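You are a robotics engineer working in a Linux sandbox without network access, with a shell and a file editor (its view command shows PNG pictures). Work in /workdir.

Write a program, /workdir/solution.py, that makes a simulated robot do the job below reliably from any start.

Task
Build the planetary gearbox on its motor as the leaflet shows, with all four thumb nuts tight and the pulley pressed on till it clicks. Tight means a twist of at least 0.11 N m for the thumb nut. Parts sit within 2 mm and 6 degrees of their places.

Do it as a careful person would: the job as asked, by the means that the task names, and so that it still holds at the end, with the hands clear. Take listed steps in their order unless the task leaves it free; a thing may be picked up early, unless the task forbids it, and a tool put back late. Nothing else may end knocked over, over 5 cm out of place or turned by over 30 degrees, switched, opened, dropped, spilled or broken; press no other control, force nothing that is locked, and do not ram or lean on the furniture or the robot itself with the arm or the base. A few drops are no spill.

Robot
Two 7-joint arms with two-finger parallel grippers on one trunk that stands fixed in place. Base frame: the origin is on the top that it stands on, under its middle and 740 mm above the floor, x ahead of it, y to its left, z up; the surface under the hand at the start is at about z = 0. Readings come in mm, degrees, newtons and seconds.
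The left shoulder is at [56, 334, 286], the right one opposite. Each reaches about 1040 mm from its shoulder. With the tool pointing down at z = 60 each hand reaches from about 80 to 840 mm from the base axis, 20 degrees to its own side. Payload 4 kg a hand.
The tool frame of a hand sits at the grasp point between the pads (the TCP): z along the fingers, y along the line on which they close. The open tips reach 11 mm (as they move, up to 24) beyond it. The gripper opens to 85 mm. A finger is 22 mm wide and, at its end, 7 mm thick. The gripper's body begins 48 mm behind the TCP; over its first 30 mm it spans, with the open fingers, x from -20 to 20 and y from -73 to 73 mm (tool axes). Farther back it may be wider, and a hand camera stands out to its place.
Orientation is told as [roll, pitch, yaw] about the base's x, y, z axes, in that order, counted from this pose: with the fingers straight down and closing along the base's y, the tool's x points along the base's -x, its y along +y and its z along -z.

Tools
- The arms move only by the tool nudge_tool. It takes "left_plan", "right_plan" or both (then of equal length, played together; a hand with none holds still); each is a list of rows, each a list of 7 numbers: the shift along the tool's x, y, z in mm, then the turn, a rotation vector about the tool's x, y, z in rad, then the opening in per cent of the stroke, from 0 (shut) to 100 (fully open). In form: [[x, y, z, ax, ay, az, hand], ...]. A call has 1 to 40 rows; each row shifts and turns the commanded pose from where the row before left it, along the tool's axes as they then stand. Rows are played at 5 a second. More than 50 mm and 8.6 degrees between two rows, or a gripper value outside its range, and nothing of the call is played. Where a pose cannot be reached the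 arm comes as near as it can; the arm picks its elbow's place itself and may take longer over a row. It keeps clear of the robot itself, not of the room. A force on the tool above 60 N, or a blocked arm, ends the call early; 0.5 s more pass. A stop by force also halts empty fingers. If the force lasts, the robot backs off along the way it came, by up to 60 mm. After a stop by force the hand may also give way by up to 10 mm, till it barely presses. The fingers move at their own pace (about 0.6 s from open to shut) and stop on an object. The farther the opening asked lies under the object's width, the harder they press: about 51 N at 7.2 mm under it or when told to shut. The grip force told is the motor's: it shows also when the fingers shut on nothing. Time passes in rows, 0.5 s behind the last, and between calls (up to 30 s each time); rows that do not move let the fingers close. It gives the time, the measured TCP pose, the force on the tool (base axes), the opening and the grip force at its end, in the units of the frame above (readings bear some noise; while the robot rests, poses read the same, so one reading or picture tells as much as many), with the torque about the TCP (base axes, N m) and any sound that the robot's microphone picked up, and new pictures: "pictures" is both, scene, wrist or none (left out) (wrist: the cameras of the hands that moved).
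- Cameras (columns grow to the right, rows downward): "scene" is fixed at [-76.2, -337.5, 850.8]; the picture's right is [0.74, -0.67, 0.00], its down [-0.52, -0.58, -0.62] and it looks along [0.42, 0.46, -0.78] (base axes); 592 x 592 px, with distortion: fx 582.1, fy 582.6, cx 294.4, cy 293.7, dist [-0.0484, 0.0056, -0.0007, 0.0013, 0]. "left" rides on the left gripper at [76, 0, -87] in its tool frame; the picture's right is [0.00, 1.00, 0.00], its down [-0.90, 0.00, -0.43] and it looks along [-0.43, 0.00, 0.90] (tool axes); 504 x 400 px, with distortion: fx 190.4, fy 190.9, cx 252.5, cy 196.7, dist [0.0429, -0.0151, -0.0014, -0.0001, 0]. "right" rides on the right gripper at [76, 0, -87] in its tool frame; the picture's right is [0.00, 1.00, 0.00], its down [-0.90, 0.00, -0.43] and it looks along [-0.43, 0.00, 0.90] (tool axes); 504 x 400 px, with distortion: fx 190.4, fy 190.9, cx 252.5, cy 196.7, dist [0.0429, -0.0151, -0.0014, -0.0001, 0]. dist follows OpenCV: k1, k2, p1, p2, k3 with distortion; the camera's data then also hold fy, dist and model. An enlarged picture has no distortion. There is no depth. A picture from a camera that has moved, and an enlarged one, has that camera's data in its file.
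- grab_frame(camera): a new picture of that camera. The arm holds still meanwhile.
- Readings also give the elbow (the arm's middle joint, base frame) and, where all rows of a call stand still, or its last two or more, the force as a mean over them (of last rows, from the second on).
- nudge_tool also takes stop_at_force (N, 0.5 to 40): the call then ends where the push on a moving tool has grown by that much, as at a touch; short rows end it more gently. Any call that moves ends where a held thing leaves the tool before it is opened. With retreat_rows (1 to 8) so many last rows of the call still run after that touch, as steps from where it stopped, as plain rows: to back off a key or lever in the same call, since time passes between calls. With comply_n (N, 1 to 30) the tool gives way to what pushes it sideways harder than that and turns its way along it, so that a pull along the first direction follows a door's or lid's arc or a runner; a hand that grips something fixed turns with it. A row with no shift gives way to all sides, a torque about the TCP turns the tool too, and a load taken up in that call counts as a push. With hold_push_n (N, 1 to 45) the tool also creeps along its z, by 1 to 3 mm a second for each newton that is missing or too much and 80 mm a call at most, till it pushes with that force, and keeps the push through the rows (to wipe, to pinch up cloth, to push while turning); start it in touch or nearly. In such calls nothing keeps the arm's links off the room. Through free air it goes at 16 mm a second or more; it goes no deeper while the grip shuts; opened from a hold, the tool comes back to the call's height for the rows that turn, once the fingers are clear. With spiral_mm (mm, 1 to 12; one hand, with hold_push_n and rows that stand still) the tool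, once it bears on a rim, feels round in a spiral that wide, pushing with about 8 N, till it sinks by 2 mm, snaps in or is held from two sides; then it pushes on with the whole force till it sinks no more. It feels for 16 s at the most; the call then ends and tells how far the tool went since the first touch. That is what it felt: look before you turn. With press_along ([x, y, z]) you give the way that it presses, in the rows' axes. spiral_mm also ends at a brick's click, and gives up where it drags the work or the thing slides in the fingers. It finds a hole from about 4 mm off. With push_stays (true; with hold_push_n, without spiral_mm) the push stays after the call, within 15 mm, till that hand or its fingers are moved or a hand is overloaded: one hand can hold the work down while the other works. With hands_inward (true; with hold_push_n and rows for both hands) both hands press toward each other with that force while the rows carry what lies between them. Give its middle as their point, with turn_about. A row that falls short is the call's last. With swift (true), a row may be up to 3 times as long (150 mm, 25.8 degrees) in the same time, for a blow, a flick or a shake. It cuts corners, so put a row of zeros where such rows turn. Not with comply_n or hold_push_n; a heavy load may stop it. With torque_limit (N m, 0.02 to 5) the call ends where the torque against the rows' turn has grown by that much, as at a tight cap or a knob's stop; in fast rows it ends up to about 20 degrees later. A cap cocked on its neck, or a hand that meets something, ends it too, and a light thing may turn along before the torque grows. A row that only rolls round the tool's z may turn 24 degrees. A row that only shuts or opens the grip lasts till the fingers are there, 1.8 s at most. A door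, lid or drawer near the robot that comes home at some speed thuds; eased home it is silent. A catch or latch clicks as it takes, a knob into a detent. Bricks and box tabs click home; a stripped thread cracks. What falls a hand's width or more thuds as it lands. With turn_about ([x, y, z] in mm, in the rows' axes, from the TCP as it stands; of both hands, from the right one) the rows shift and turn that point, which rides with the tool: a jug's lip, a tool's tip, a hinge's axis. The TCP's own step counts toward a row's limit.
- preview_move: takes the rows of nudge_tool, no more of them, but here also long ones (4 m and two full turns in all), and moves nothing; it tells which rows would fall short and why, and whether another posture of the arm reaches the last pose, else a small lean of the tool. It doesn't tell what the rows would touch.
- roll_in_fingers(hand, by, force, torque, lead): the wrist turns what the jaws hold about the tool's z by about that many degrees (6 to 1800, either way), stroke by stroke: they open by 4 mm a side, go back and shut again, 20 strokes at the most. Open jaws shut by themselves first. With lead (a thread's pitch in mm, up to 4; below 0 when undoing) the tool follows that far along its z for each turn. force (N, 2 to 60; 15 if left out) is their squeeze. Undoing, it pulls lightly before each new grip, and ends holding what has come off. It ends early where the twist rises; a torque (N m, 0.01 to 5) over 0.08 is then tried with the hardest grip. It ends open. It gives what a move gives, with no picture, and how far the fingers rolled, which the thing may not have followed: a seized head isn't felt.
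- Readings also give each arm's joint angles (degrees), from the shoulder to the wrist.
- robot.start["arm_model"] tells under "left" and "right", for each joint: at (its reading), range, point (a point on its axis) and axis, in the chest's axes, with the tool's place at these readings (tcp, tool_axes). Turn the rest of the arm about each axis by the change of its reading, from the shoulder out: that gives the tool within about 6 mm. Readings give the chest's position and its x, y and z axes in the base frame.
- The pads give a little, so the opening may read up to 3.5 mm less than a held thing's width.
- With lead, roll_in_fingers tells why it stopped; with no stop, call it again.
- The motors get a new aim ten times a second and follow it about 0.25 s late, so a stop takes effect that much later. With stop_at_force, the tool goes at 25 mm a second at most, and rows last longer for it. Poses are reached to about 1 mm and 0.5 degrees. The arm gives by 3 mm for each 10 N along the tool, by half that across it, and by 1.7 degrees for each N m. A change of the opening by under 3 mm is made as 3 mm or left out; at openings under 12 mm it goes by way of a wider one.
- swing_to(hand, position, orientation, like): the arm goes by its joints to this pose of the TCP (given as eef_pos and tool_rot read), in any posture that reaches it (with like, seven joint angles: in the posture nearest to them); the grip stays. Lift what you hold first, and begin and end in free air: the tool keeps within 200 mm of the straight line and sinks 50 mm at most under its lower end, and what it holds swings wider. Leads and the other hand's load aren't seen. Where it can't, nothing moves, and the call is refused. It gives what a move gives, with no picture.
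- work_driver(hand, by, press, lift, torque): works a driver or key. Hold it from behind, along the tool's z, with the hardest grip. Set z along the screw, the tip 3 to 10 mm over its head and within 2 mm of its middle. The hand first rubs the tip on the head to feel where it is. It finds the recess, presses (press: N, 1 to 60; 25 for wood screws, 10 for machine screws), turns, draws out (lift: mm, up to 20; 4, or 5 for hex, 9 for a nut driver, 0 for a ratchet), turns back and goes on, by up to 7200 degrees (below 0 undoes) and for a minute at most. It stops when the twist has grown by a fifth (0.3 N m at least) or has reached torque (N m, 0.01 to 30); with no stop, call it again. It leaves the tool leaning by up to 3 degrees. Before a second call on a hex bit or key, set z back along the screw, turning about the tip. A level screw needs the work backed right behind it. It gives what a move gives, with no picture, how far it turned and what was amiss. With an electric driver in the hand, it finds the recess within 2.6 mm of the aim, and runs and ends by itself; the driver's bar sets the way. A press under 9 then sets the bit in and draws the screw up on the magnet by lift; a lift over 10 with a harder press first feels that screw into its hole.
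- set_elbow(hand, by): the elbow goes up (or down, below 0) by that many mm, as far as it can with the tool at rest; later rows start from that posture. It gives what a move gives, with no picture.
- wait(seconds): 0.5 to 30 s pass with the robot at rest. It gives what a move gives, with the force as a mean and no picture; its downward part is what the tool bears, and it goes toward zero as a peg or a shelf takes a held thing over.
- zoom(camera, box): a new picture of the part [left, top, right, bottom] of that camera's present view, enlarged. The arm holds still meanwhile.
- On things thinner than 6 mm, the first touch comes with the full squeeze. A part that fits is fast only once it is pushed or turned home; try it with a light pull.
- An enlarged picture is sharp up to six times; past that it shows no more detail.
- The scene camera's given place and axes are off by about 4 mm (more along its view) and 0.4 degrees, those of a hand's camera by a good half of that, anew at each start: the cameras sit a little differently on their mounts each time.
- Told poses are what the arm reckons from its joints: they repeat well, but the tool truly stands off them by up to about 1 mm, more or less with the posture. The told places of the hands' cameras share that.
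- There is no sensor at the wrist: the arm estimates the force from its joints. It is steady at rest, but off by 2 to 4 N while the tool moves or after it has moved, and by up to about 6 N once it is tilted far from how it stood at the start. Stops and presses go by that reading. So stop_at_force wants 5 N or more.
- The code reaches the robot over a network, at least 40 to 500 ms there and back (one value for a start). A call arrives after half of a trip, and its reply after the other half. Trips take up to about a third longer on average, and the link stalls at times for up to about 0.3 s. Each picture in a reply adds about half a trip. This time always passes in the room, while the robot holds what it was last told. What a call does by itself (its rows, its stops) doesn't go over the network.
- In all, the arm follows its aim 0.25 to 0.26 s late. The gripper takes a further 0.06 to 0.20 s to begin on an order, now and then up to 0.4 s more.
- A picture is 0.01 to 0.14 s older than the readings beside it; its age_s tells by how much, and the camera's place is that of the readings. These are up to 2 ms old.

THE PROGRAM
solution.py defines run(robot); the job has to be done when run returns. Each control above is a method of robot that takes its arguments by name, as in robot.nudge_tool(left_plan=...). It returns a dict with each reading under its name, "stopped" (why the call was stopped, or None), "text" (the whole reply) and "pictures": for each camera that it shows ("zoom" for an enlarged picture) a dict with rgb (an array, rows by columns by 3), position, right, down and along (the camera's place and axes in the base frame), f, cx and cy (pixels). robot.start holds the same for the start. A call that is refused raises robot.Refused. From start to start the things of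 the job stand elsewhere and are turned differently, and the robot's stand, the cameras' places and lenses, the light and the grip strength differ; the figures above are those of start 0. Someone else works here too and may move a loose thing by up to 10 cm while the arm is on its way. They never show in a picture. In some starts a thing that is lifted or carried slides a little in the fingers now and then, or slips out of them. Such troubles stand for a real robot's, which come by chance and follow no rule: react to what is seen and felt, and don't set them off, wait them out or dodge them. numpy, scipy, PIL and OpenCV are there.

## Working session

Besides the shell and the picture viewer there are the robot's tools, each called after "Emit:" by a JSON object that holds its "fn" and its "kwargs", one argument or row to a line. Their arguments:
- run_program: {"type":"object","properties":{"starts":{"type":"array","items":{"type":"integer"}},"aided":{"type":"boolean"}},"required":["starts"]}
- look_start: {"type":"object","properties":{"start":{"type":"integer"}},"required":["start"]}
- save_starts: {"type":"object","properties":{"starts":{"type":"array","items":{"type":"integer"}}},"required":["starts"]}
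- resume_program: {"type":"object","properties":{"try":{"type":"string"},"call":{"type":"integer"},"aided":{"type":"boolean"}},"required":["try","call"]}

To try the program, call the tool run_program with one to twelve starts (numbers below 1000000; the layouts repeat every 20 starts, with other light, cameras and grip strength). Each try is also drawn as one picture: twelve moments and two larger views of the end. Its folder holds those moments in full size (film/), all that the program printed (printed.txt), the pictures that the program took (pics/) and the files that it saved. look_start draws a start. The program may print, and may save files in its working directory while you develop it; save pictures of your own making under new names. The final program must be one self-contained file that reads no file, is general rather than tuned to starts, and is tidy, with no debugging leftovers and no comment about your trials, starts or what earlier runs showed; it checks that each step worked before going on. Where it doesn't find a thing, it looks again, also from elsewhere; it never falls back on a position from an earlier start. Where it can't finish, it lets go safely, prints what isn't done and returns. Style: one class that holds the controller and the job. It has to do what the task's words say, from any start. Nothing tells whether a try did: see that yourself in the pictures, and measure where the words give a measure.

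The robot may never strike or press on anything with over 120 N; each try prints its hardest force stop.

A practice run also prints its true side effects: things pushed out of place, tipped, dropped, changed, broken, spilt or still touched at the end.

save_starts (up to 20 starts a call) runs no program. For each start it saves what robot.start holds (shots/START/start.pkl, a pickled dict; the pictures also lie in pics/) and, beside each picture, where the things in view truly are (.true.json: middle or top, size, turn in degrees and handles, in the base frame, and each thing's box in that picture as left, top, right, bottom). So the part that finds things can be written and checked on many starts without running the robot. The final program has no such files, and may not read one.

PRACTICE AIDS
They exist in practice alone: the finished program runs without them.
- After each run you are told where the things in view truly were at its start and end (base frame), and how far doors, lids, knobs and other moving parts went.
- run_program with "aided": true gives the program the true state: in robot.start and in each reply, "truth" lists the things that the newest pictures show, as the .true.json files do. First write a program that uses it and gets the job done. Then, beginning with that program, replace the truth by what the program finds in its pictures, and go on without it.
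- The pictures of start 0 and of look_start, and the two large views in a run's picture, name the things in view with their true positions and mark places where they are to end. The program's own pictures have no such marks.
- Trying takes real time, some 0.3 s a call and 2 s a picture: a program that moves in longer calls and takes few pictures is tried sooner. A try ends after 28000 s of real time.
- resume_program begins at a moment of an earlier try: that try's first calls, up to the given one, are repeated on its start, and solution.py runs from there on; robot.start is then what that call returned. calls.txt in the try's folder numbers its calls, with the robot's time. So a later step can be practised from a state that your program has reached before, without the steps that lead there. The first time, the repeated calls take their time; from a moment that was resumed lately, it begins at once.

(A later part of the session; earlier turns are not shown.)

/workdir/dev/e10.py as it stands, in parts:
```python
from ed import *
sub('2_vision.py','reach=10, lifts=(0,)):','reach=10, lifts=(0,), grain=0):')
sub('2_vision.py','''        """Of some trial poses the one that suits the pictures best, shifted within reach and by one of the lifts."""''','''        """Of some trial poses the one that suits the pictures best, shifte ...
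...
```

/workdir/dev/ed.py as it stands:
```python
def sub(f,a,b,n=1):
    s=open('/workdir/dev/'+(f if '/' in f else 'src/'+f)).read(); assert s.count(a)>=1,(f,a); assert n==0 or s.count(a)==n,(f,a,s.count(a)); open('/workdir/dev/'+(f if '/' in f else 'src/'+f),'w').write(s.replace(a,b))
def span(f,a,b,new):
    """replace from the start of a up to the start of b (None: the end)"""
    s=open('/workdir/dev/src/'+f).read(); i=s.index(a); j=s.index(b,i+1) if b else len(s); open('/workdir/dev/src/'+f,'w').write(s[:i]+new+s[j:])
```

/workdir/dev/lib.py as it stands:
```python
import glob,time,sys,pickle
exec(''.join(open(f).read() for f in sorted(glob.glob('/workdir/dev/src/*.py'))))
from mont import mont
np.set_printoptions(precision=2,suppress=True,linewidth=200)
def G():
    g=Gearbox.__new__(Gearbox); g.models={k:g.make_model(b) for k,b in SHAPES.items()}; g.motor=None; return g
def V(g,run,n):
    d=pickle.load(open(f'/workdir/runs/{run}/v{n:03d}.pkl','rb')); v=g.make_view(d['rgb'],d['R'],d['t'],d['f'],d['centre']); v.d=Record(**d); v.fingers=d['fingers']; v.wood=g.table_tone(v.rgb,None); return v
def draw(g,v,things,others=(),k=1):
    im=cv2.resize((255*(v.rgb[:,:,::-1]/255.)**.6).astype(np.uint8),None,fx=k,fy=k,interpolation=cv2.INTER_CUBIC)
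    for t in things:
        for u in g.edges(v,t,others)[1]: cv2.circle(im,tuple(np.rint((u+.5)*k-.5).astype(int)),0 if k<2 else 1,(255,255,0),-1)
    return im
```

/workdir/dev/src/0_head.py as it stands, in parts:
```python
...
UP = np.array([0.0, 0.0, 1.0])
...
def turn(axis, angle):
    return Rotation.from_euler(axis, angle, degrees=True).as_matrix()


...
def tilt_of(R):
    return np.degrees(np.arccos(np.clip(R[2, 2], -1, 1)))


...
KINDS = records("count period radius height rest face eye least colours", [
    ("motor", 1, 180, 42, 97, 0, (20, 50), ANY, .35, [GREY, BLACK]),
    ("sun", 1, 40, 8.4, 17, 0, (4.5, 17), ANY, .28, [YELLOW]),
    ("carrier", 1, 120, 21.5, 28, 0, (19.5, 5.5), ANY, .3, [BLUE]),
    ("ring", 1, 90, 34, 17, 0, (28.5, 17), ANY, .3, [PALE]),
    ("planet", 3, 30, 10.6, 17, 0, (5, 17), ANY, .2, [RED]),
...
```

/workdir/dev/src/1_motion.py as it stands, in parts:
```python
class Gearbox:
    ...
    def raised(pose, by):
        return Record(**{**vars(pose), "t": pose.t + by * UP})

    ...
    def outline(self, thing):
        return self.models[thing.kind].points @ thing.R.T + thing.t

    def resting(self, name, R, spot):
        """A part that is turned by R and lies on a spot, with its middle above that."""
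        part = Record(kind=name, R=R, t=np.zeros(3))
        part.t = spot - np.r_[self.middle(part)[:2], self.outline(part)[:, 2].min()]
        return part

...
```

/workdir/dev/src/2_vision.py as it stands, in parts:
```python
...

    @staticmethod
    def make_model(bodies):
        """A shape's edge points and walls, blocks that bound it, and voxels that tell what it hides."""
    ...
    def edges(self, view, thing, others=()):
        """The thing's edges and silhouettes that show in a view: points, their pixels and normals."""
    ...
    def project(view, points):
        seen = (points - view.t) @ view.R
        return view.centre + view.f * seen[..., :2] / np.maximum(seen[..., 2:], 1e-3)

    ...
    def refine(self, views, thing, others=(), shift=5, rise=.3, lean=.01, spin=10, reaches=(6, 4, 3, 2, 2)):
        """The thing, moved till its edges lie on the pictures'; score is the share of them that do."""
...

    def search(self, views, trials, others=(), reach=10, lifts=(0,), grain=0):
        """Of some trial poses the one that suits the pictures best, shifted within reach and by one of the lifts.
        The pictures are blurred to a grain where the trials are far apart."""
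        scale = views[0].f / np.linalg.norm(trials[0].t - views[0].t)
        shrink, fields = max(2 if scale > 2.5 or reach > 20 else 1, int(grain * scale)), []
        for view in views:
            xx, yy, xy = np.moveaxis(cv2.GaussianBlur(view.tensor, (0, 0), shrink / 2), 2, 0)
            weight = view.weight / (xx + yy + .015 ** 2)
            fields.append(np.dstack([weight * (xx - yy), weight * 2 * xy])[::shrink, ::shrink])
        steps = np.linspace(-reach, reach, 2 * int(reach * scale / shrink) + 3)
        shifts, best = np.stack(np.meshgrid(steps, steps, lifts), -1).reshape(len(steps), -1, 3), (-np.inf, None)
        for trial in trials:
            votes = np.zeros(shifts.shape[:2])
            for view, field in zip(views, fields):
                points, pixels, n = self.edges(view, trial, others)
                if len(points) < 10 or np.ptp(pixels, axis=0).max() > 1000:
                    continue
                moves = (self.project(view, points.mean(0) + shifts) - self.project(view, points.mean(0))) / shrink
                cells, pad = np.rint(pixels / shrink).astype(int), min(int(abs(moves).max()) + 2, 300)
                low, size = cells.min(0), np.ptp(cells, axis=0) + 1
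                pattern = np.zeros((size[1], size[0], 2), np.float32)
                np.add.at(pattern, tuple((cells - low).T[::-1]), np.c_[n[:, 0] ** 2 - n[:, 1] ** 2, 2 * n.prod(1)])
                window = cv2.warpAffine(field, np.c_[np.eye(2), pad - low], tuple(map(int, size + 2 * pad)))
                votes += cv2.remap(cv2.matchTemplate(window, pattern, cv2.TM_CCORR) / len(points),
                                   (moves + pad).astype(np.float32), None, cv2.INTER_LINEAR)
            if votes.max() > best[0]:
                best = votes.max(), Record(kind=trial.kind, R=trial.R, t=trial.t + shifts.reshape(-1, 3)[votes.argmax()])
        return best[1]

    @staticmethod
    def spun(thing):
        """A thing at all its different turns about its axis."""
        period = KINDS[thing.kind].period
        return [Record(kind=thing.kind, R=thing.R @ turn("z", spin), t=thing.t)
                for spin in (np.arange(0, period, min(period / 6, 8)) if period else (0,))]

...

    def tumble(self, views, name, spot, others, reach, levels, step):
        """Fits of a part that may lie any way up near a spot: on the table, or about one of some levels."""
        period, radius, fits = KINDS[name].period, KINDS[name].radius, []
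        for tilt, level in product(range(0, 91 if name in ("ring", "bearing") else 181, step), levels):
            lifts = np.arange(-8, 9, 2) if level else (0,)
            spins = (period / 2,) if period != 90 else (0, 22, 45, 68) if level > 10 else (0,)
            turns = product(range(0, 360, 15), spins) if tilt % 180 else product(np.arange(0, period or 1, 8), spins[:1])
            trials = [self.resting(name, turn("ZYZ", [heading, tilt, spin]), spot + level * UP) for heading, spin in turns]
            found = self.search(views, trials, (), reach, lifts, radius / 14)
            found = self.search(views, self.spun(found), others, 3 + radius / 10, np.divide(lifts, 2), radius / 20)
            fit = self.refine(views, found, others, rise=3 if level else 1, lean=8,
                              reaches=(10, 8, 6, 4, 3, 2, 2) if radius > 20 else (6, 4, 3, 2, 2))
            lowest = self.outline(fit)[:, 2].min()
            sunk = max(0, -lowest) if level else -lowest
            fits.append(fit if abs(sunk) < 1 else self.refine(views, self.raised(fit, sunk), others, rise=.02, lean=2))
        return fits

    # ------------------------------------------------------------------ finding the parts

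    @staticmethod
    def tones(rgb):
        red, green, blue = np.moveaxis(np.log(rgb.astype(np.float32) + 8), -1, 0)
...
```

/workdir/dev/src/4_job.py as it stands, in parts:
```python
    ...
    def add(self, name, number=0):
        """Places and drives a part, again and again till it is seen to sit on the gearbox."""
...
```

```bash
cd /workdir/dev; cat > e11.py <<'E'
from ed import *
sub('2_vision.py','''                best = votes.max(), Record(kind=trial.kind, R=trial.R, t=trial.t + shifts.reshape(-1, 3)[votes.argmax()])
        return best[1]
''','''@@''')
span('2_vision.py','    def search(','    @staticmethod\n    def spun','''    def matches(self, views, trials, others, reach, lifts, grain):
        """Trial poses, each shifted within reach and by one of the lifts to suit the pictures; the best first.
        The pictures are blurred to a grain, for trials that are far apart."""
        scale = views[0].f / np.linalg.norm(trials[0].t - views[0].t)
        shrink, fields, found = max(2 if scale > 2.5 or reach > 20 else 1, int(grain * scale)), [], []
        for view in views:
            xx, yy, xy = np.moveaxis(cv2.GaussianBlur(view.tensor, (0, 0), shrink / 2), 2, 0)
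            weight = view.weight / (xx + yy + .015 ** 2)
            fields.append(np.dstack([weight * (xx - yy), weight * 2 * xy])[::shrink, ::shrink])
        steps = np.linspace(-reach, reach, 2 * int(reach * scale / shrink) + 3)
        shifts = np.stack(np.meshgrid(steps, steps, lifts), -1).reshape(len(steps), -1, 3)
        for trial in trials:
            votes = np.zeros(shifts.shape[:2])
            for view, field in zip(views, fields):
                points, pixels, n = self.edges(view, trial, others)
                if len(points) < 10 or np.ptp(pixels, axis=0).max() > 1000:
                    continue
                moves = (self.project(view, points.mean(0) + shifts) - self.project(view, points.mean(0))) / shrink
                cells, pad = np.rint(pixels / shrink).astype(int), min(int(abs(moves).max()) + 2, 300)
                low, size = cells.min(0), np.ptp(cells, axis=0) + 1
                pattern = np.zeros((size[1], size[0], 2), np.float32)
                np.add.at(pattern, tuple((cells - low).T[::-1]), np.c_[n[:, 0] ** 2 - n[:, 1] ** 2, 2 * n.prod(1)])
                window = cv2.warpAffine(field, np.c_[np.eye(2), pad - low], tuple(map(int, size + 2 * pad)))
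                votes += cv2.remap(cv2.matchTemplate(window, pattern, cv2.TM_CCORR) / len(points),
                                   (moves + pad).astype(np.float32), None, cv2.INTER_LINEAR)
            shift = shifts.reshape(-1, 3)[votes.argmax()]
            found.append(Record(kind=trial.kind, R=trial.R, t=trial.t + shift, votes=votes.max()))
        return sorted(found, key=lambda fit: -fit.votes)

    def search(self, views, trials, others=(), reach=10):
        return self.matches(views, trials, others, reach, (0,), 0)[0]

''')
span('2_vision.py','    def tumble(','    # ------------------------------------------------------------------ finding the parts','''    def tumble(self, views, name, spot, others, reach, levels, step):
        """Fits of a part that may lie any way up near a spot: on the table, or about one of some levels."""
        period, radius, rough, fits = KINDS[name].period, KINDS[name].radius, [], []
        for tilt, level in product(range(0, 91 if name in ("ring", "bearing") else 181, step), levels):
            spins = (period / 2,) if period != 90 else (0, 22, 45, 68) if level > 10 else (0,)
            turns = product(range(0, 360, 15), spins) if tilt % 180 else product(np.arange(0, period or 1, 8), spins[:1])
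            trials = [self.resting(name, turn("ZYZ", [heading, tilt, spin]), spot + level * UP) for heading, spin in turns]
            found = self.matches(views, trials, (), reach, np.arange(-8, 9, 2) if level else (0,), radius / 18)
            for rank, fit in enumerate(found[:24]):         # the best of each tilt and level first
                if all(tilt_of(fit.R.T @ other.R) > 20 for other in found[:rank]) or rank < 2:
                    rough.append((fit.votes * .97 ** rank, fit, level))
        for _, found, level in sorted(rough, key=lambda entry: -entry[0])[:len(rough) // 3 + 4]:
            found = self.matches(views, self.spun(found), others, 3, range(-3, 4) if level else (0,), radius / 20)[0]
            fit = self.refine(views, found, others, rise=3 if level else 1, lean=8,
                              reaches=(10, 8, 6, 4, 3, 2, 2) if radius > 20 else (6, 4, 3, 2, 2))
            lowest = self.outline(fit)[:, 2].min()
            sunk = max(0, -lowest) if level else -lowest
            fits.append(fit if abs(sunk) < 1 else self.refine(views, self.raised(fit, sunk), others, rise=.02, lean=2))
        return fits

''')
E
python e11.py; OMP_NUM_THREADS=1 python t25.py 031_start16:365 029_start16:120,144 031_start7 031_start2 031_start0 027_start6
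```

```text
031_start16:365 ring r34 FOUND [31.42  4.2  41.7 ] t72 s0.64 m0.40 | e0.7 t72  74s
029_start16:120 carrier r34 FOUND [ 4.25 -4.34 74.38] t27 s0.68 m0.43 | e0.4 t27  47s
029_start16:144 carrier r34 FOUND [ 0.21  0.48 64.18] t0 s0.62 m0.42 | e0.3 t0  48s
031_start7:72 sun r13 FOUND [180.13  71.69   7.95] t90 s0.52 m0.49 | e1.4 t90  5s
031_start7:110 sun r13 FOUND [ 152.7  -214.59    9.06] t1 s0.65 m0.55 | e0.6 t0  5s
031_start7:163 carrier r34 none  [-31.31 -31.89  94.62] t57 s0.18 m0.02 | e95.4 t19 [-71.94 -75.16  19.96] 47s
031_start7:176 carrier r13 FOUND [-72.62 -75.49  20.96] t19 s0.41 m0.27 | e1.3 t19  13s
031_start7:252 ring r13 FOUND [-70.01 148.78   9.52] t0 s0.58 m0.23 | e999.0 tNone None 6s
031_start7:307 planet r34 FOUND [15.71  0.36 65.6 ] t0 s0.58 m0.38 | e999.0 tNone None 66s
031_start7:358 planet r13 FOUND [-106.2  -119.15    9.07] t0 s0.65 m0.53 | e999.0 tNone None 6s
031_start7:421 planet r34 none  [-7.44  7.   81.26] t75 s0.26 m0.08 | e17.4 t0 [-7.54 13.04 64.97] 67s
031_start7:434 planet r13 FOUND [ -0.73 -40.83  12.85] t180 s0.49 m0.33 | e0.3 t180  14s
031_start2:72 sun r13 FOUND [ 98.22 101.48   8.08] t90 s0.55 m0.51 | e0.1 t90  5s
031_start2:107 sun r13 FOUND [  98.83 -305.4     9.43] t1 s0.59 m0.45 | e1.9 t0  5s
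031_start2:161 carrier r13 FOUND [ 17.67 -77.78  14.54] t0 s0.60 m0.41 | e1.0 t0  7s
031_start2:235 ring r34 FOUND [ 0.65  0.35 59.43] t1 s0.57 m0.23 | e1.1 t0  83s
031_start2:271 planet r13 FOUND [173.14 -25.1    9.22] t1 s0.43 m0.35 | e0.5 t0  7s
031_start2:352 planet r34 FOUND [  3.4  -15.55  64.97] t179 s0.50 m0.37 | e0.1 t180  66s
031_start0:69 sun r13 FOUND [-17.03  37.23  12.57] t89 s0.55 m0.47 | e2.0 t90  12s
027_start6:268 plate r13 FOUND [-42.28 297.62  17.07] t0 s0.66 m0.60 | e0.8 t0  7s
027_start6:456 nut r13 FOUND [  74.34 -335.63    6.14] t179 s0.56 m0.50 | e1.0 t180  4s
027_start6:837 nut r34 FOUND [-25.85 -12.81  76.68] t109 s0.42 m0.15 | e999.0 tNone None 54s
027_start6:850 nut r13 FOUND [ 20.89 -36.39   6.47] t1 s0.52 m0.43 | e999.0 tNone None 10s
027_start6:877 nut r13 FOUND [ 20.67 -36.34   6.94] t0 s0.51 m0.42 | e999.0 tNone None 9s
027_start6:917 nut r13 none  [ -7.38 388.65   9.4 ] t59 s0.09 m0.00 | e999.0 tNone None 5s
027_start6:939 nut r13 FOUND [ 20.86 -36.38   7.17] t0 s0.54 m0.44 | e999.0 tNone None 9s
027_start6:967 nut r13 none  [-259.38  480.54   10.61] t90 s0.17 m0.14 | e999.0 tNone None 4s
027_start6:986 nut r13 FOUND [ 20.84 -36.27   7.04] t0 s0.50 m0.42 | e999.0 tNone None 9s
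027_start6:1011 nut r13 none  [  0.46 402.55  10.87] t105 s0.09 m0.00 | e999.0 tNone None 4s
027_start6:1033 nut r13 FOUND [ 20.76 -36.26   6.84] t0 s0.57 m0.47 | e999.0 tNone None 9s
027_start6:1061 nut r13 none  [-258.45  480.44   10.51] t90 s0.17 m0.14 | e999.0 tNone None 4s
027_start6:1080 nut r13 FOUND [ 20.84 -36.29   6.93] t1 s0.49 m0.40 | e999.0 tNone None 9s
027_start6:1116 nut r13 FOUND [ 20.96 -36.39   6.76] t1 s0.50 m0.41 | e999.0 tNone None 9s
027_start6:1146 nut r13 none  [-257.53  480.39   10.5 ] t90 s0.16 m0.12 | e999.0 tNone None 4s
027_start6:1163 nut r13 FOUND [ 20.93 -36.44   6.97] t1 s0.52 m0.43 | e999.0 tNone None 10s
027_start6:1188 nut r13 none  [  5.61 390.23   9.95] t74 s0.11 m0.00 | e999.0 tNone None 5s
027_start6:1211 nut r13 FOUND [ 20.85 -36.46   6.77] t1 s0.49 m0.40 | e999.0 tNone None 10s
027_start6:1228 nut r13 none  [  -7.43 -107.75   10.1 ] t76 s0.25 m0.06 | e999.0 tNone None 10s
027_start6:1248 nut r13 none  [  7.71 405.57  10.07] t74 s0.09 m0.00 | e999.0 tNone None 5s
027_start6:1270 nut r13 FOUND [ 20.94 -36.26   6.64] t0 s0.53 m0.43 | e999.0 tNone None 9s
```

```bash
cd /workdir/dev; ls; wc -l src/*; cat mk.py; cat src/0_head.py
```

```text
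base.py
cal13l.npy
cal13r.npy
debug.py
dims.py
drops.sh
e1.py
e10.py
e11.py
e2.py
e3.py
e4.py
e5.py
e6.py
e7.py
e8.py
e9.py
ed.py
fit0.py
geo.py
lib.py
m.png
mk.py
mont.py
p.out
src
src_020
src_031
sum.sh
t1.py
t10.py
t11.py
t12.py
t13.py
t14.py
t15.py
t16.py
t17.py
t18.py
t19.py
t2.py
t20.py
t21.py
t21b.py
t22.py
t23.py
t24.py
t25.py
t3.py
t4.py
t5.py
t6.py
t7.py
t8.py
t9.py
x1.py
x2.py
x3.py
x4.py
x5.py
x6.py
x7.py
x8.py
  188 src/0_head.py
  267 src/1_motion.py
  314 src/2_vision.py
  285 src/3_look.py
  500 src/4_job.py
 1554 total
"""mk.py final | debug [extra.py] [state.pkl]"""
import sys,glob,base64,zlib
s=''.join(open(f).read() for f in sorted(glob.glob('/workdir/dev/src/*.py')))
if sys.argv[1]!='final':
    s+=open('/workdir/dev/debug.py').read()
    for a in sys.argv[2:]:
        s+=f"\nSTATE={base64.b64encode(zlib.compress(open(a,'rb').read()))!r}\n" if a.endswith('.pkl') else open(a).read()
compile(s,'solution.py','exec'); open('/workdir/solution.py','w').write(s); print(len(s.splitlines()),'lines')
"""Builds the planetary gearbox on its motor, in the order of the leaflet.

Lengths are in mm and angles in degrees. A pose is a rotation R and a place t in the base
frame; a part's own frame has its origin in the middle of its underside.
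"""
from contextlib import suppress
from itertools import product
from types import SimpleNamespace as Record

import cv2
import numpy as np
from scipy import ndimage
from scipy.spatial.transform import Rotation

UP = np.array([0.0, 0.0, 1.0])
SIDE = {"left": 1, "right": -1}
DOWN = np.diag([-1.0, 1.0, -1.0])       # the tool's axes at roll, pitch and yaw 0


def turn(axis, angle):
    return Rotation.from_euler(axis, angle, degrees=True).as_matrix()


def wrap(angle, period=360):
    return (angle + period / 2) % period - period / 2


def yaw_of(R):
    """The heading of a frame's x or, if the frame leans much, of its z."""
    x, y, _ = R[:, 0 if abs(R[2, 2]) > .94 else 2]
    return np.degrees(np.arctan2(y, x))


def tilt_of(R):
    return np.degrees(np.arccos(np.clip(R[2, 2], -1, 1)))


def upright(thing):
    return thing.R[2, 2] > .94


def polar(radius, angle):
    angle = np.radians(angle)
    return np.stack([radius * np.cos(angle), radius * np.sin(angle)], -1)


def disc(radius):
    size = 2 * int(round(radius)) + 1
    return cv2.getStructuringElement(cv2.MORPH_ELLIPSE, (size, size))


# A shape is a list of bodies: (is it cut away, its level outlines from the bottom up).

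def lathe(profile, at=(0, 0), cut=False):
    n = int(np.clip(6 * max(r for r, _ in profile), 24, 96))
    return cut, [np.c_[polar(r, np.arange(n) * 360 / n) + at, np.full(n, z)] for r, z in profile]


def prism(outline, bottom, top, cut=False):
    return cut, [np.c_[outline, np.full(len(outline), z)] for z in (bottom, top)]


def slab(half_x, half_y, corner):
    inner = np.array([half_x - corner, half_y - corner])
    return np.concatenate([polar(corner, a + np.linspace(0, 90, 7)) + np.sign(polar(1, a + 45)) * inner
                           for a in (0, 90, 180, 270)])


def teeth(count, flank):
    """Outline of a gear from the radii and half widths along one tooth's flank."""
    tooth = [(r, -np.degrees(w / r)) for r, w in flank] + [(r, np.degrees(w / r)) for r, w in flank[::-1]]
    return np.array([polar(r, a + 360 * k / count) for k in range(count) for r, a in tooth])


STUDS = np.array([(24, 24), (-24, -24), (-24, 24), (24, -24)])
PINS = polar(15.75, np.array([0, 120, 240]))
GEAR_BORE = lathe([(2.7, 0), (2.7, 16.3), (3.2, 16.8)], cut=True)
SHAPES = {
    "motor": [prism(slab(30, 52, 4), 0, 4), prism(slab(21, 21, 4), 4, 45), prism(slab(30, 30, 6), 45, 50),
              lathe([(8.3, 50), (8.3, 55.5), (7.8, 56)]), lathe([(2.4, 56), (2.4, 71.2), (1.4, 72.4)]),
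              *[lathe([(2.5, 50), (2.5, 95), (1, 97)], at) for at in STUDS]],
    "sun": [prism(teeth(9, [(5.2, 1), (6.4, 1), (8, .15)]), .2, 9.6),
            lathe([(5.6, 10), (5.6, 16.4), (5.2, 16.8)]), GEAR_BORE],
    "carrier": [lathe([(21.5, 0), (21.5, 5.5)]), lathe([(8.8, 0), (8.8, 5.5)], cut=True),
                *[lathe([(2.5, 5.5), (2.5, 27), (1.5, 28)], at) for at in PINS]],
    "ring": [prism(slab(30, 30, 6), 0, 17), lathe([(26.5, 16), (26.5, 17)], cut=True),
             lathe([(23.3, 0), (23.3, 16)], cut=True),
             *[lathe([(2.75, 0), (2.75, 16), (3.7, 17)], at, True) for at in STUDS]],
    "planet": [prism(teeth(12, [(7.1, .6), (9, .6), (10.3, .2)]), 0, 9.6),
               lathe([(6.55, 10), (6.55, 16.4), (6.15, 16.8)]), GEAR_BORE],
    "plate": [lathe([(21.5, 0), (21.5, 5.5)]), lathe([(4, 5.5), (4, 32), (3, 33)]),
              *[lathe([(2.8, 0), (2.8, 5.5)], at, True) for at in PINS]],
    "cover": [prism(slab(30, 30, 6), 0, 23), lathe([(23, 0), (23, 12.6)], cut=True),
              lathe([(8, 12.6), (8, 16)], cut=True), lathe([(12.2, 16), (12.2, 22.2), (13, 23)], cut=True),
              *[lathe([(2.8, 0), (2.8, 22.2), (3.65, 23)], at, True) for at in STUDS]],
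    "bearing": [lathe([(12, 0), (12, 6.7), (11.7, 7)]), lathe([(4.2, 0), (4.2, 7)], cut=True),
                *[lathe([(radius, z)]) for radius in (6, 10.5) for z in (0, 7)]],
    "nut": [lathe([(4.8, 0), (4.8, 4)]), lathe([(9.85, 4.4), (9.85, 11.6), (9.3, 12.5)]),
            lathe([(3.3, 0), (3.3, 12.5)], cut=True)],
    "pulley": [lathe([(6, 0), (6, 2.1)]), lathe([(4.2, 0), (4.2, 14)], cut=True),
               lathe([(12.9, 2.1), (12.9, 2.8), (11.4, 3.7), (11.4, 16.4), (12.9, 17.3), (12.9, 18.1)])],
    "stand": [lathe([(26, 0), (26, 4)]), lathe([(8, 4), (8, 18)])],
    "finger": [prism(slab(11, 3.25, .5) + [0, 3.25], 0, 38), prism(slab(7.5, 6.6, .5) + [0, 6.6], 6, 44),
               prism(slab(19, 15, .5) + [0, 16], 44, 80)],
}

# Colours, as ranges of log(red / green), log(green / blue) and log brightness, less the table's.
RED = (.45, 9), (-9, .2), (-9, 9)
GREEN = (-9, -.35), (-.1, 9), (-9, 9)
BLUE = (-9, -.3), (-9, -.5), (-9, 9)
ORANGE = (.24, .7), (.3, 9), (-9, 9)
YELLOW = (-.15, .15), (.25, 9), (-9, 9)
BRASS = (-.15, .3), (.12, .75), (-9, 9)
GLARE = (-.35, .15), (-.45, .75), (.25, 9)
PALE = (-.3, -.04), (-.45, -.11), (-.15, 9)
GREY = (-.4, -.03), (-.55, -.1), (-9, 9)
SLATE = (-.4, -.05), (-.55, -.12), (-9, -.3)
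BLACK = (-.4, .15), (-.55, .1), (-9, -.9)

ANY = -9, 9


def records(fields, rows):
    return {name: Record(**dict(zip(fields.split(), values))) for name, *values in rows}


# count: how many there are; period: the turn that leaves it looking the same (0 if round);
# radius, height: its bulk; rest: how high it lies at the start; face: radius and height of a circle
# that bears its colour; eye: how much brighter its middle is than that; least: merit of a true find.
KINDS = records("count period radius height rest face eye least colours", [
    ("motor", 1, 180, 42, 97, 0, (20, 50), ANY, .35, [GREY, BLACK]),
    ("sun", 1, 40, 8.4, 17, 0, (4.5, 17), ANY, .28, [YELLOW]),
    ("carrier", 1, 120, 21.5, 28, 0, (19.5, 5.5), ANY, .3, [BLUE]),
    ("ring", 1, 90, 34, 17, 0, (28.5, 17), ANY, .3, [PALE]),
    ("planet", 3, 30, 10.6, 17, 0, (5, 17), ANY, .2, [RED]),
    ("plate", 1, 120, 21.5, 33, 0, (10, 5.5), ANY, .3, [GREEN]),
    ("cover", 1, 90, 34, 23, 0, (22, 23), ANY, .25, [ORANGE]),
    ("bearing", 1, 0, 12, 7, 11, (8.2, 7), (.3, 9), .22, [SLATE, BLACK]),
    ("nut", 4, 0, 10, 12.5, 0, (6.5, 12.5), ANY, .42, [BRASS, GLARE]),
    ("pulley", 1, 0, 13, 18.1, 0, (8.2, 18.1), (-.3, .3), .48, [SLATE, BLACK])])

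# width: what a straight hand holds, its finger tips low above the part's underside; bulk, waist: what
# a tilted hand holds, and how high on the part; every: the steps in which the jaws can be turned round it.
GRIPS = records("width low bulk waist every", [
    ("sun", 11.2, 11, 16, 4.8, 5),
    ("carrier", 43, 1, 43, 2.7, 5),
    ("ring", 60, 4, 60, 8.5, 90),
    ("planet", 13, 12, 20.6, 4.8, 2.5),
    ("plate", 8, 14, 43, 2.7, 5),
    ("cover", 60, 7, 60, 11.5, 90),
    ("bearing", 24, 1, 24, 3.5, 5),
    ("nut", 20, 4, 20, 8.2, 5),
    ("pulley", 26, 1.5, 26, 10, 5)])

# Heights of a part's underside. entry: where it first meets the gearbox; at_least, enough: where it may be let
# go after some tries, and at once; stop: where it slides on no farther; seat: where it is home. push: the force
# that it may take on the way; play: the turn by which it is tried again. A planet goes onto its pin, then into mesh.
FITS = records("entry at_least enough stop seat push play", [
    ("sun", 72.4, 70.8, 66, 56, 56, 20, 0),
    ("carrier", 73, 71.4, 71.4, 70, 50, 11, 0),
    ("round sun", 63, 65, 55, 50, 50, 12, 0),
    ("ring", 97, 95.4, 55, 50, 50, 12, .8),
    ("planet", 78, 71, 71, 72, 56, 11, 2),
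    ("mesh", 68.5, 69, 61, 56, 56, 15, 7),
    ("plate", 78, 77, 77, 73, 73, 12, 2),
    ("cover", 106, 104.4, 72, 67, 67, 12, .8),
    ("bearing", 106, 104.4, 103, 96, 83, 22, 0),
    ("nut", 97, 96.2, 96.2, 94.5, 90, 9, 0),
    ("pulley", 106, 104.4, 100, 96, 90, 20, 0)])

# The opening with which the finger tips press a part home, how hard, and by how much they wriggle it.
PRESSES = records("opening firm wriggle", [
    ("sun", 0, 25, 0), ("planet", 8.5, 20, 9), ("plate", 0, 20, 2), ("bearing", 12.5, 50, 0), ("pulley", 0, 50, 0)])

# Where a part meets a rim it is tried again, shifted along the tool's x and y and turned by its play.
TRIES = [(0, 0, 0), (.8, 0, 1), (-.8, 0, -1), (0, .8, -1), (0, -.8, 1), (1.6, 0, 0), (-1.6, 0, 0), (0, 0, 2), (0, 0, -2)]

# The leaflet's steps: a kind of part, and which of its places.
STEPS = [(name, number) for name in GRIPS for number in range(KINDS[name].count)]

CRUISE = 190                            # the tool's height on its way between two places
HOVER = 150                             # and while it looks at the gearbox
OUTLOOKS = (310, 220), (345, 140), (260, 70)        # from where a hand surveys its half of the table
TILTS = -42, 60                         # how far the tool can tilt close to the table
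TIGHT = 16                              # the cost of a pose at which the hand would touch something
RANGE = 450                             # how far from the motor a missing part is looked for
MAP_CELL = 4                            # the map of the table top that is free of tall things
MAP_X, MAP_Y = np.arange(-200, 800, MAP_CELL), np.arange(-800, 800, MAP_CELL)
```

```bash
cd /workdir/dev; cat src/1_motion.py
```

```text
class Gearbox:
    """Controller and job: finds the parts, then takes and seats them one by one."""

    def __init__(self, robot):
        self.robot, self.reply = robot, robot.start
        self.models = {name: self.make_model(bodies) for name, bodies in SHAPES.items()}
        self.aim = {hand: self.tool(hand) for hand in SIDE}
        self.opening = {hand: min(85, self.reply[hand + "_width"]) for hand in SIDE}
        self.camera = {}
        for hand in SIDE:
            picture = self.reply["pictures"][hand]
            self.camera[hand] = Record(**vars(self.within(self.tool(hand), self.camera_pose(picture))),
                                       f=picture["f"], centre=np.array([picture["cx"], picture["cy"]]),
                                       size=np.array(picture["rgb"].shape[1::-1]), error=np.zeros(6), looks=1,
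                                       wood=None)
        self.motor = None               # as the survey saw it
        self.motor_for = {}             # as each hand reckons it
        self.loose, self.fixed = [], []
        self.built = []                 # in the motor's frame
        self.held = None                # in the frame of the working hand
        self.working = None
        self.lost_at = None             # where a part was last missed
        self.clicked = False
        self.felt = False               # whether the last part was felt to go home
        self.tooth = 0                  # the direction of one of the ring gear's teeth
        self.open_map = np.zeros((len(MAP_X), len(MAP_Y)), bool)
        self.room = None

    def note(self, *words):
        print(*words)

    # ------------------------------------------------------------------ poses and moves

    @staticmethod
    def onto(frame, thing):
        """A thing's pose, given in a frame, in that frame's parent."""
        return Record(**{**vars(thing), "R": frame.R @ thing.R, "t": frame.t + frame.R @ thing.t})

    @staticmethod
    def within(frame, thing):
        return Record(**{**vars(thing), "R": frame.R.T @ thing.R, "t": (thing.t - frame.t) @ frame.R})

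    @staticmethod
    def raised(pose, by):
        return Record(**{**vars(pose), "t": pose.t + by * UP})

    @staticmethod
    def pointing(heading, tilt=0):
        """The tool's axes, fingers down, with its camera toward a heading and tilted up."""
        return turn("z", heading) @ np.diag([1.0, -1, -1]) @ turn("y", tilt)

    @staticmethod
    def tip(width):
        """How far the finger tips reach beyond the TCP at an opening."""
        return np.sqrt(57.15 ** 2 - (width / 2 - 5.7) ** 2) - 32.9

    @staticmethod
    def middle(thing):
        return thing.t + thing.R[:, 2] * KINDS[thing.kind].height / 2

    def outline(self, thing):
        return self.models[thing.kind].points @ thing.R.T + thing.t

    def resting(self, name, R, spot):
        """A part that is turned by R and lies on a spot, with its middle above that."""
        part = Record(kind=name, R=R, t=np.zeros(3))
        part.t = spot - np.r_[self.middle(part)[:2], self.outline(part)[:, 2].min()]
        return part

    def tool(self, hand):
        return Record(R=turn("xyz", self.reply[hand + "_tool_rot"]) @ DOWN, t=np.array(self.reply[hand + "_eef_pos"]))

    def fingers(self, hand):
        width = self.reply[hand + "_width"]
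        return [self.onto(self.tool(hand), Record(kind="finger", R=np.diag([-side, side, -1.0]),
                                                  t=np.array([0, side * width / 2, self.tip(width)])))
                for side in (1, -1)]

    @staticmethod
    def joints(hand, pose):
        """Joint angles for a pose with the elbow straight above the arm's line, or None."""
        side, upper, fore = SIDE[hand], 420.8, 314.4
        wrist = pose.t - 309.5 * pose.R[:, 2] - [60, 330 * side, 286]
        span = np.linalg.norm(wrist)
        bend = (span ** 2 - upper ** 2 - fore ** 2) / (2 * upper * fore)
        if abs(bend) > 1:
            return None
        elbow, swing = np.arccos(bend), np.degrees(np.arctan2(wrist[1], wrist[0]))
        shoulder = np.degrees(np.arccos(wrist[2] / span) - np.arctan2(fore * np.sin(elbow), upper + fore * bend))
        forearm = turn("z", swing) @ turn("y", shoulder + np.degrees(elbow))
        rest = forearm.T @ pose.R @ turn("z", 180)
        a, b, c = np.degrees([np.arctan2(rest[1, 2], rest[0, 2]), np.arccos(np.clip(rest[2, 2], -1, 1)),
                              np.arctan2(rest[2, 1], -rest[2, 0])])
        return np.array([-side * swing, shoulder, 0, np.degrees(elbow), side * a, b, side * c])

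    def rows(self, hand, pose, step):
        """Rows that lead straight from the commanded pose to another."""
        start = self.aim[hand]
        twist = Rotation.from_matrix(start.R.T @ pose.R).as_rotvec()
        n = int(max(1, np.ceil(np.linalg.norm(pose.t - start.t) / step), np.ceil(np.linalg.norm(twist) / .1)))
        return [[*map(float, (pose.t - start.t) / n @ start.R @ Rotation.from_rotvec(twist * i / n).as_matrix()),
                 *map(float, twist / n), self.opening[hand] / .85] for i in range(n)]

    def arrived(self, hand, pose):
        """Tells whether a move ended at its pose; breaks off where the held part is gone."""
        reached = not self.reply["stopped"] and np.linalg.norm(self.tool(hand).t - pose.t) < 35
        self.aim[hand] = pose if reached else self.tool(hand)
        self.clicked |= "snap" in self.reply.get("heard", "")
        if self.held and hand == self.working and self.reply[hand + "_width"] < self.held.width - 3.5:
            self.held, self.lost_at = None, self.tool(hand).t
            raise InterruptedError("the part has left the fingers")
        return reached

    def move(self, hand, pose, step=25, **options):
        """Goes straight to a pose, and tells whether it got there."""
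        start, rows = self.aim[hand], self.rows(hand, pose, step)
        for i in range(0, len(rows), 40):
            self.reply = self.robot.nudge_tool(**{hand + "_plan": rows[i:i + 40]}, **options)
            if self.reply["stopped"]:
                break
        reached = self.arrived(hand, pose)
        if "row's line" in (self.reply["stopped"] or ""):       # after a touch the command stays on its line
            way = pose.t - start.t
            share = np.clip((self.aim[hand].t - start.t) @ way / (way @ way + 1e-9), 0, 1)
            twist = Rotation.from_matrix(start.R.T @ pose.R).as_rotvec()
            self.aim[hand] = Record(R=start.R @ Rotation.from_rotvec(share * twist).as_matrix(), t=start.t + share * way)
        return reached

    def grip(self, hand, opening):
        self.opening[hand] = float(np.clip(opening, 0, 85))
        self.reply = self.robot.nudge_tool(**{hand + "_plan": 2 * self.rows(hand, self.aim[hand], 1)})
        self.arrived(hand, self.aim[hand])
        return self.reply[hand + "_width"]

    def rise(self, hand, height=CRUISE, **options):
        """Straight up to a height, unless the tool is there already."""
        lack = height - self.aim[hand].t[2]
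        return lack < 1 or self.move(hand, self.raised(self.aim[hand], lack), **options)

    def swing(self, hand, pose):
        """Goes by the joints to a pose in free air."""
        joints = self.joints(hand, pose)
        if joints is None:
            return False
        try:
            self.reply = self.robot.swing_to(
                hand=hand, position=pose.t.tolist(), like=np.clip(joints, -175, 175).tolist(),
                orientation=Rotation.from_matrix(pose.R @ DOWN).as_euler("xyz", degrees=True).tolist())
        except self.robot.Refused:
            return False
        return self.arrived(hand, pose)

    def parking(self, hand):
        """The way into the parking place: straight back, so that the elbow does not swing outward."""
        return [Record(R=self.pointing(0), t=np.array([x, 325.0 * SIDE[hand], z])) for x, z in ((300, 400), (170, 450))]

    def park(self, hand):
        self.rise(hand)
        for pose in self.parking(hand):
            self.swing(hand, pose)
        self.working = None

    def travel(self, hand, pose, height=CRUISE):
        """Brings the tool above a pose, with the other arm out of the way."""
        if self.working != hand:
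            if self.working:
                self.park(self.working)
            self.working = hand
            self.swing(hand, self.parking(hand)[0])
        above = self.raised(pose, max(0, height - pose.t[2]))
        now = self.aim[hand]
        if np.linalg.norm((now.t - above.t)[:2]) < 15 and tilt_of(now.R.T @ pose.R) < 5 \
                and abs(yaw_of(now.R.T @ pose.R)) < 10:
            return self.move(hand, above)
        self.rise(hand)
        halfway = Record(R=self.pointing(-30 * SIDE[hand]), t=np.array([330.0, 150 * SIDE[hand], 300]))
        return self.swing(hand, above) or not self.reply["stopped"] and self.swing(hand, halfway) and self.swing(hand, above)

    # ------------------------------------------------------------------ room for the hand

    def hand_points(self, opening, width):
        """Points on the hand in the tool's frame, and how far each should keep from things."""
        half, tip = opening / 2, self.tip(width)
        boxes = [((-11, 11), (half, half + 6.5), (tip - 38, tip), 2.8, 0),
                 ((-7.5, 7.5), (half + 6.5, half + 13.2), (tip - 44, tip - 6), 3.8, 0),
                 ((-20, 20), (half + 12, half + 31), (-60, tip - 44), 10, 2),
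                 ((-20, 20), (0, 73), (-100, -60), 15, 4),
                 ((-54, 38), (0, 38), (-135, -82), 19, 4),
                 ((61, 105), (0, 22), (-121, -77), 15, 4),
                 ((-46, 80), (0, 46), (-172, -135), 25, 4),
                 ((-42, 42), (0, 42), (-350, -172), 30, 6)]
        points = []
        for *spans, step, margin in boxes:
            grid = np.stack(np.meshgrid(*(np.linspace(a, b, 1 + int(np.ceil((b - a) / step))) for a, b in spans)), -1)
            grid = grid.reshape(-1, 3)
            on_edge = np.isclose(grid[:, :, None], spans).any(2).sum(1) >= 2
            points.append(np.c_[grid, np.full(len(grid), margin)][on_edge | (grid[:, 2] == spans[2][1])])
        points = np.concatenate(points)
        points = np.r_[points, points * [1, -1, 1, 1]]
        return points[:, :3], points[:, 3]

    def blocks(self, things, grounded=True):
        """Upright blocks that bound some things: middle, half sizes, radius, bottom, top and yaw."""
        blocks = []
        for thing in things:
            if upright(thing):
                blocks += [[*(thing.t + thing.R @ [x, y, 0])[:2], *sizes, *thing.t[2] + [bottom, top], yaw_of(thing.R)]
                           for x, y, *sizes, bottom, top in self.models[thing.kind].blocks]
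            else:
                middle, points = self.middle(thing), self.outline(thing)
                radius = np.hypot(*(points - middle).T[:2]).max()
                blocks.append([*middle[:2], 99, 99, radius, points[:, 2].min(), points[:, 2].max(), 0])
        return np.array(blocks) - 999 * grounded * np.eye(8)[5]

    @staticmethod
    def robot_blocks(hand, margin):
        """The trunk, the arms' feet and the parked hand."""
        side = SIDE[hand]
        posts = [(0, 0, 46, 100), (45, 0, 27, 112), (-10, 0, 27, 140), (-35, 0, 22, 240), (-70, 0, 35, 900),
                 (60, 330 * side, 46, 330), (60, -330 * side, 46, 900), (170, -325 * side, 75, 900)]
        return np.array([[x, y, 999, 999, r + margin, -999, top + margin, 0] for x, y, r, top in posts])

    @staticmethod
    def distance(points, blocks, stretch=1):
        """Each point's distance from the nearest block, with heights stretched."""
        x, y, half_x, half_y, radius, bottom, top, yaw = blocks.T
        dx, dy, z, (cos, sin) = points[:, :1] - x, points[:, 1:2] - y, points[:, 2:], polar(1, yaw).T
        level = np.maximum(abs(dx * cos + dy * sin) - half_x, abs(dy * cos - dx * sin) - half_y)
        level = np.maximum(level, np.hypot(dx, dy) - radius)
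        return np.maximum(level, np.maximum(stretch * (z - top), bottom - z)).min(1)

    def room_at(self, points):
        """Each point's distance from the walls and from the leaflet, which leans back."""
        under = points[:, :2] - .5 * points[:, 2:] * self.motor.R[:2, 0]
        cells = np.rint((under - [MAP_X[0], MAP_Y[0]]) / MAP_CELL).astype(int)
        return self.room[tuple(np.clip(cells, 0, np.array(self.room.shape) - 1).T)]

    def clearance(self, pose, hand_points, blocks):
        """The least room that the hand has at a pose; among grounded blocks, also on its way down there."""
        points, margins = hand_points
        points = points @ pose.R.T + pose.t
        near = blocks[np.linalg.norm(blocks[:, :2] - pose.t[:2], axis=1) - blocks[:, 4] < 120 + 5 * tilt_of(DOWN @ pose.R)]
        stretch = np.where(margins > 0, 1, 6)[:, None]                      # finger tips may come low
        room = self.distance(points, near, stretch) if len(near) else np.full(len(points), 99.0)
        room = np.where(margins > 0, np.minimum(room, points[:, 2]), room)
        return (np.minimum(room, self.room_at(points)) - margins).min()

    def strain(self, hand, pose):
        """How awkward the arm is at a pose and above it; infinite where it cannot get there."""
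        worst = 0
        for lift in (0, 45, max(0, CRUISE - pose.t[2])):
            joints = self.joints(hand, self.raised(pose, lift))
            if joints is None or (abs(joints) > [120, 120, 1, 142, 100, 113, 160]).any() or joints[3] < 25 \
                    or joints[5] < 10:
                return np.inf
            worst = max(worst, (joints[6] / 130) ** 4 + (max(0, joints[3] - 132) / 10) ** 2
                        + (max(0, 70 - joints[3]) / 25) ** 2 + (max(0, -joints[0] - 25) / 25) ** 2
                        + (max(0, joints[5] - 95) / 10) ** 2)
        return worst

    def cost(self, hand, pose, hand_points, blocks):
        strain = self.strain(hand, pose)
        if strain == np.inf:
            return strain
        return strain + 12 * np.exp(-max(self.clearance(pose, hand_points, blocks), -20) / 2)
```

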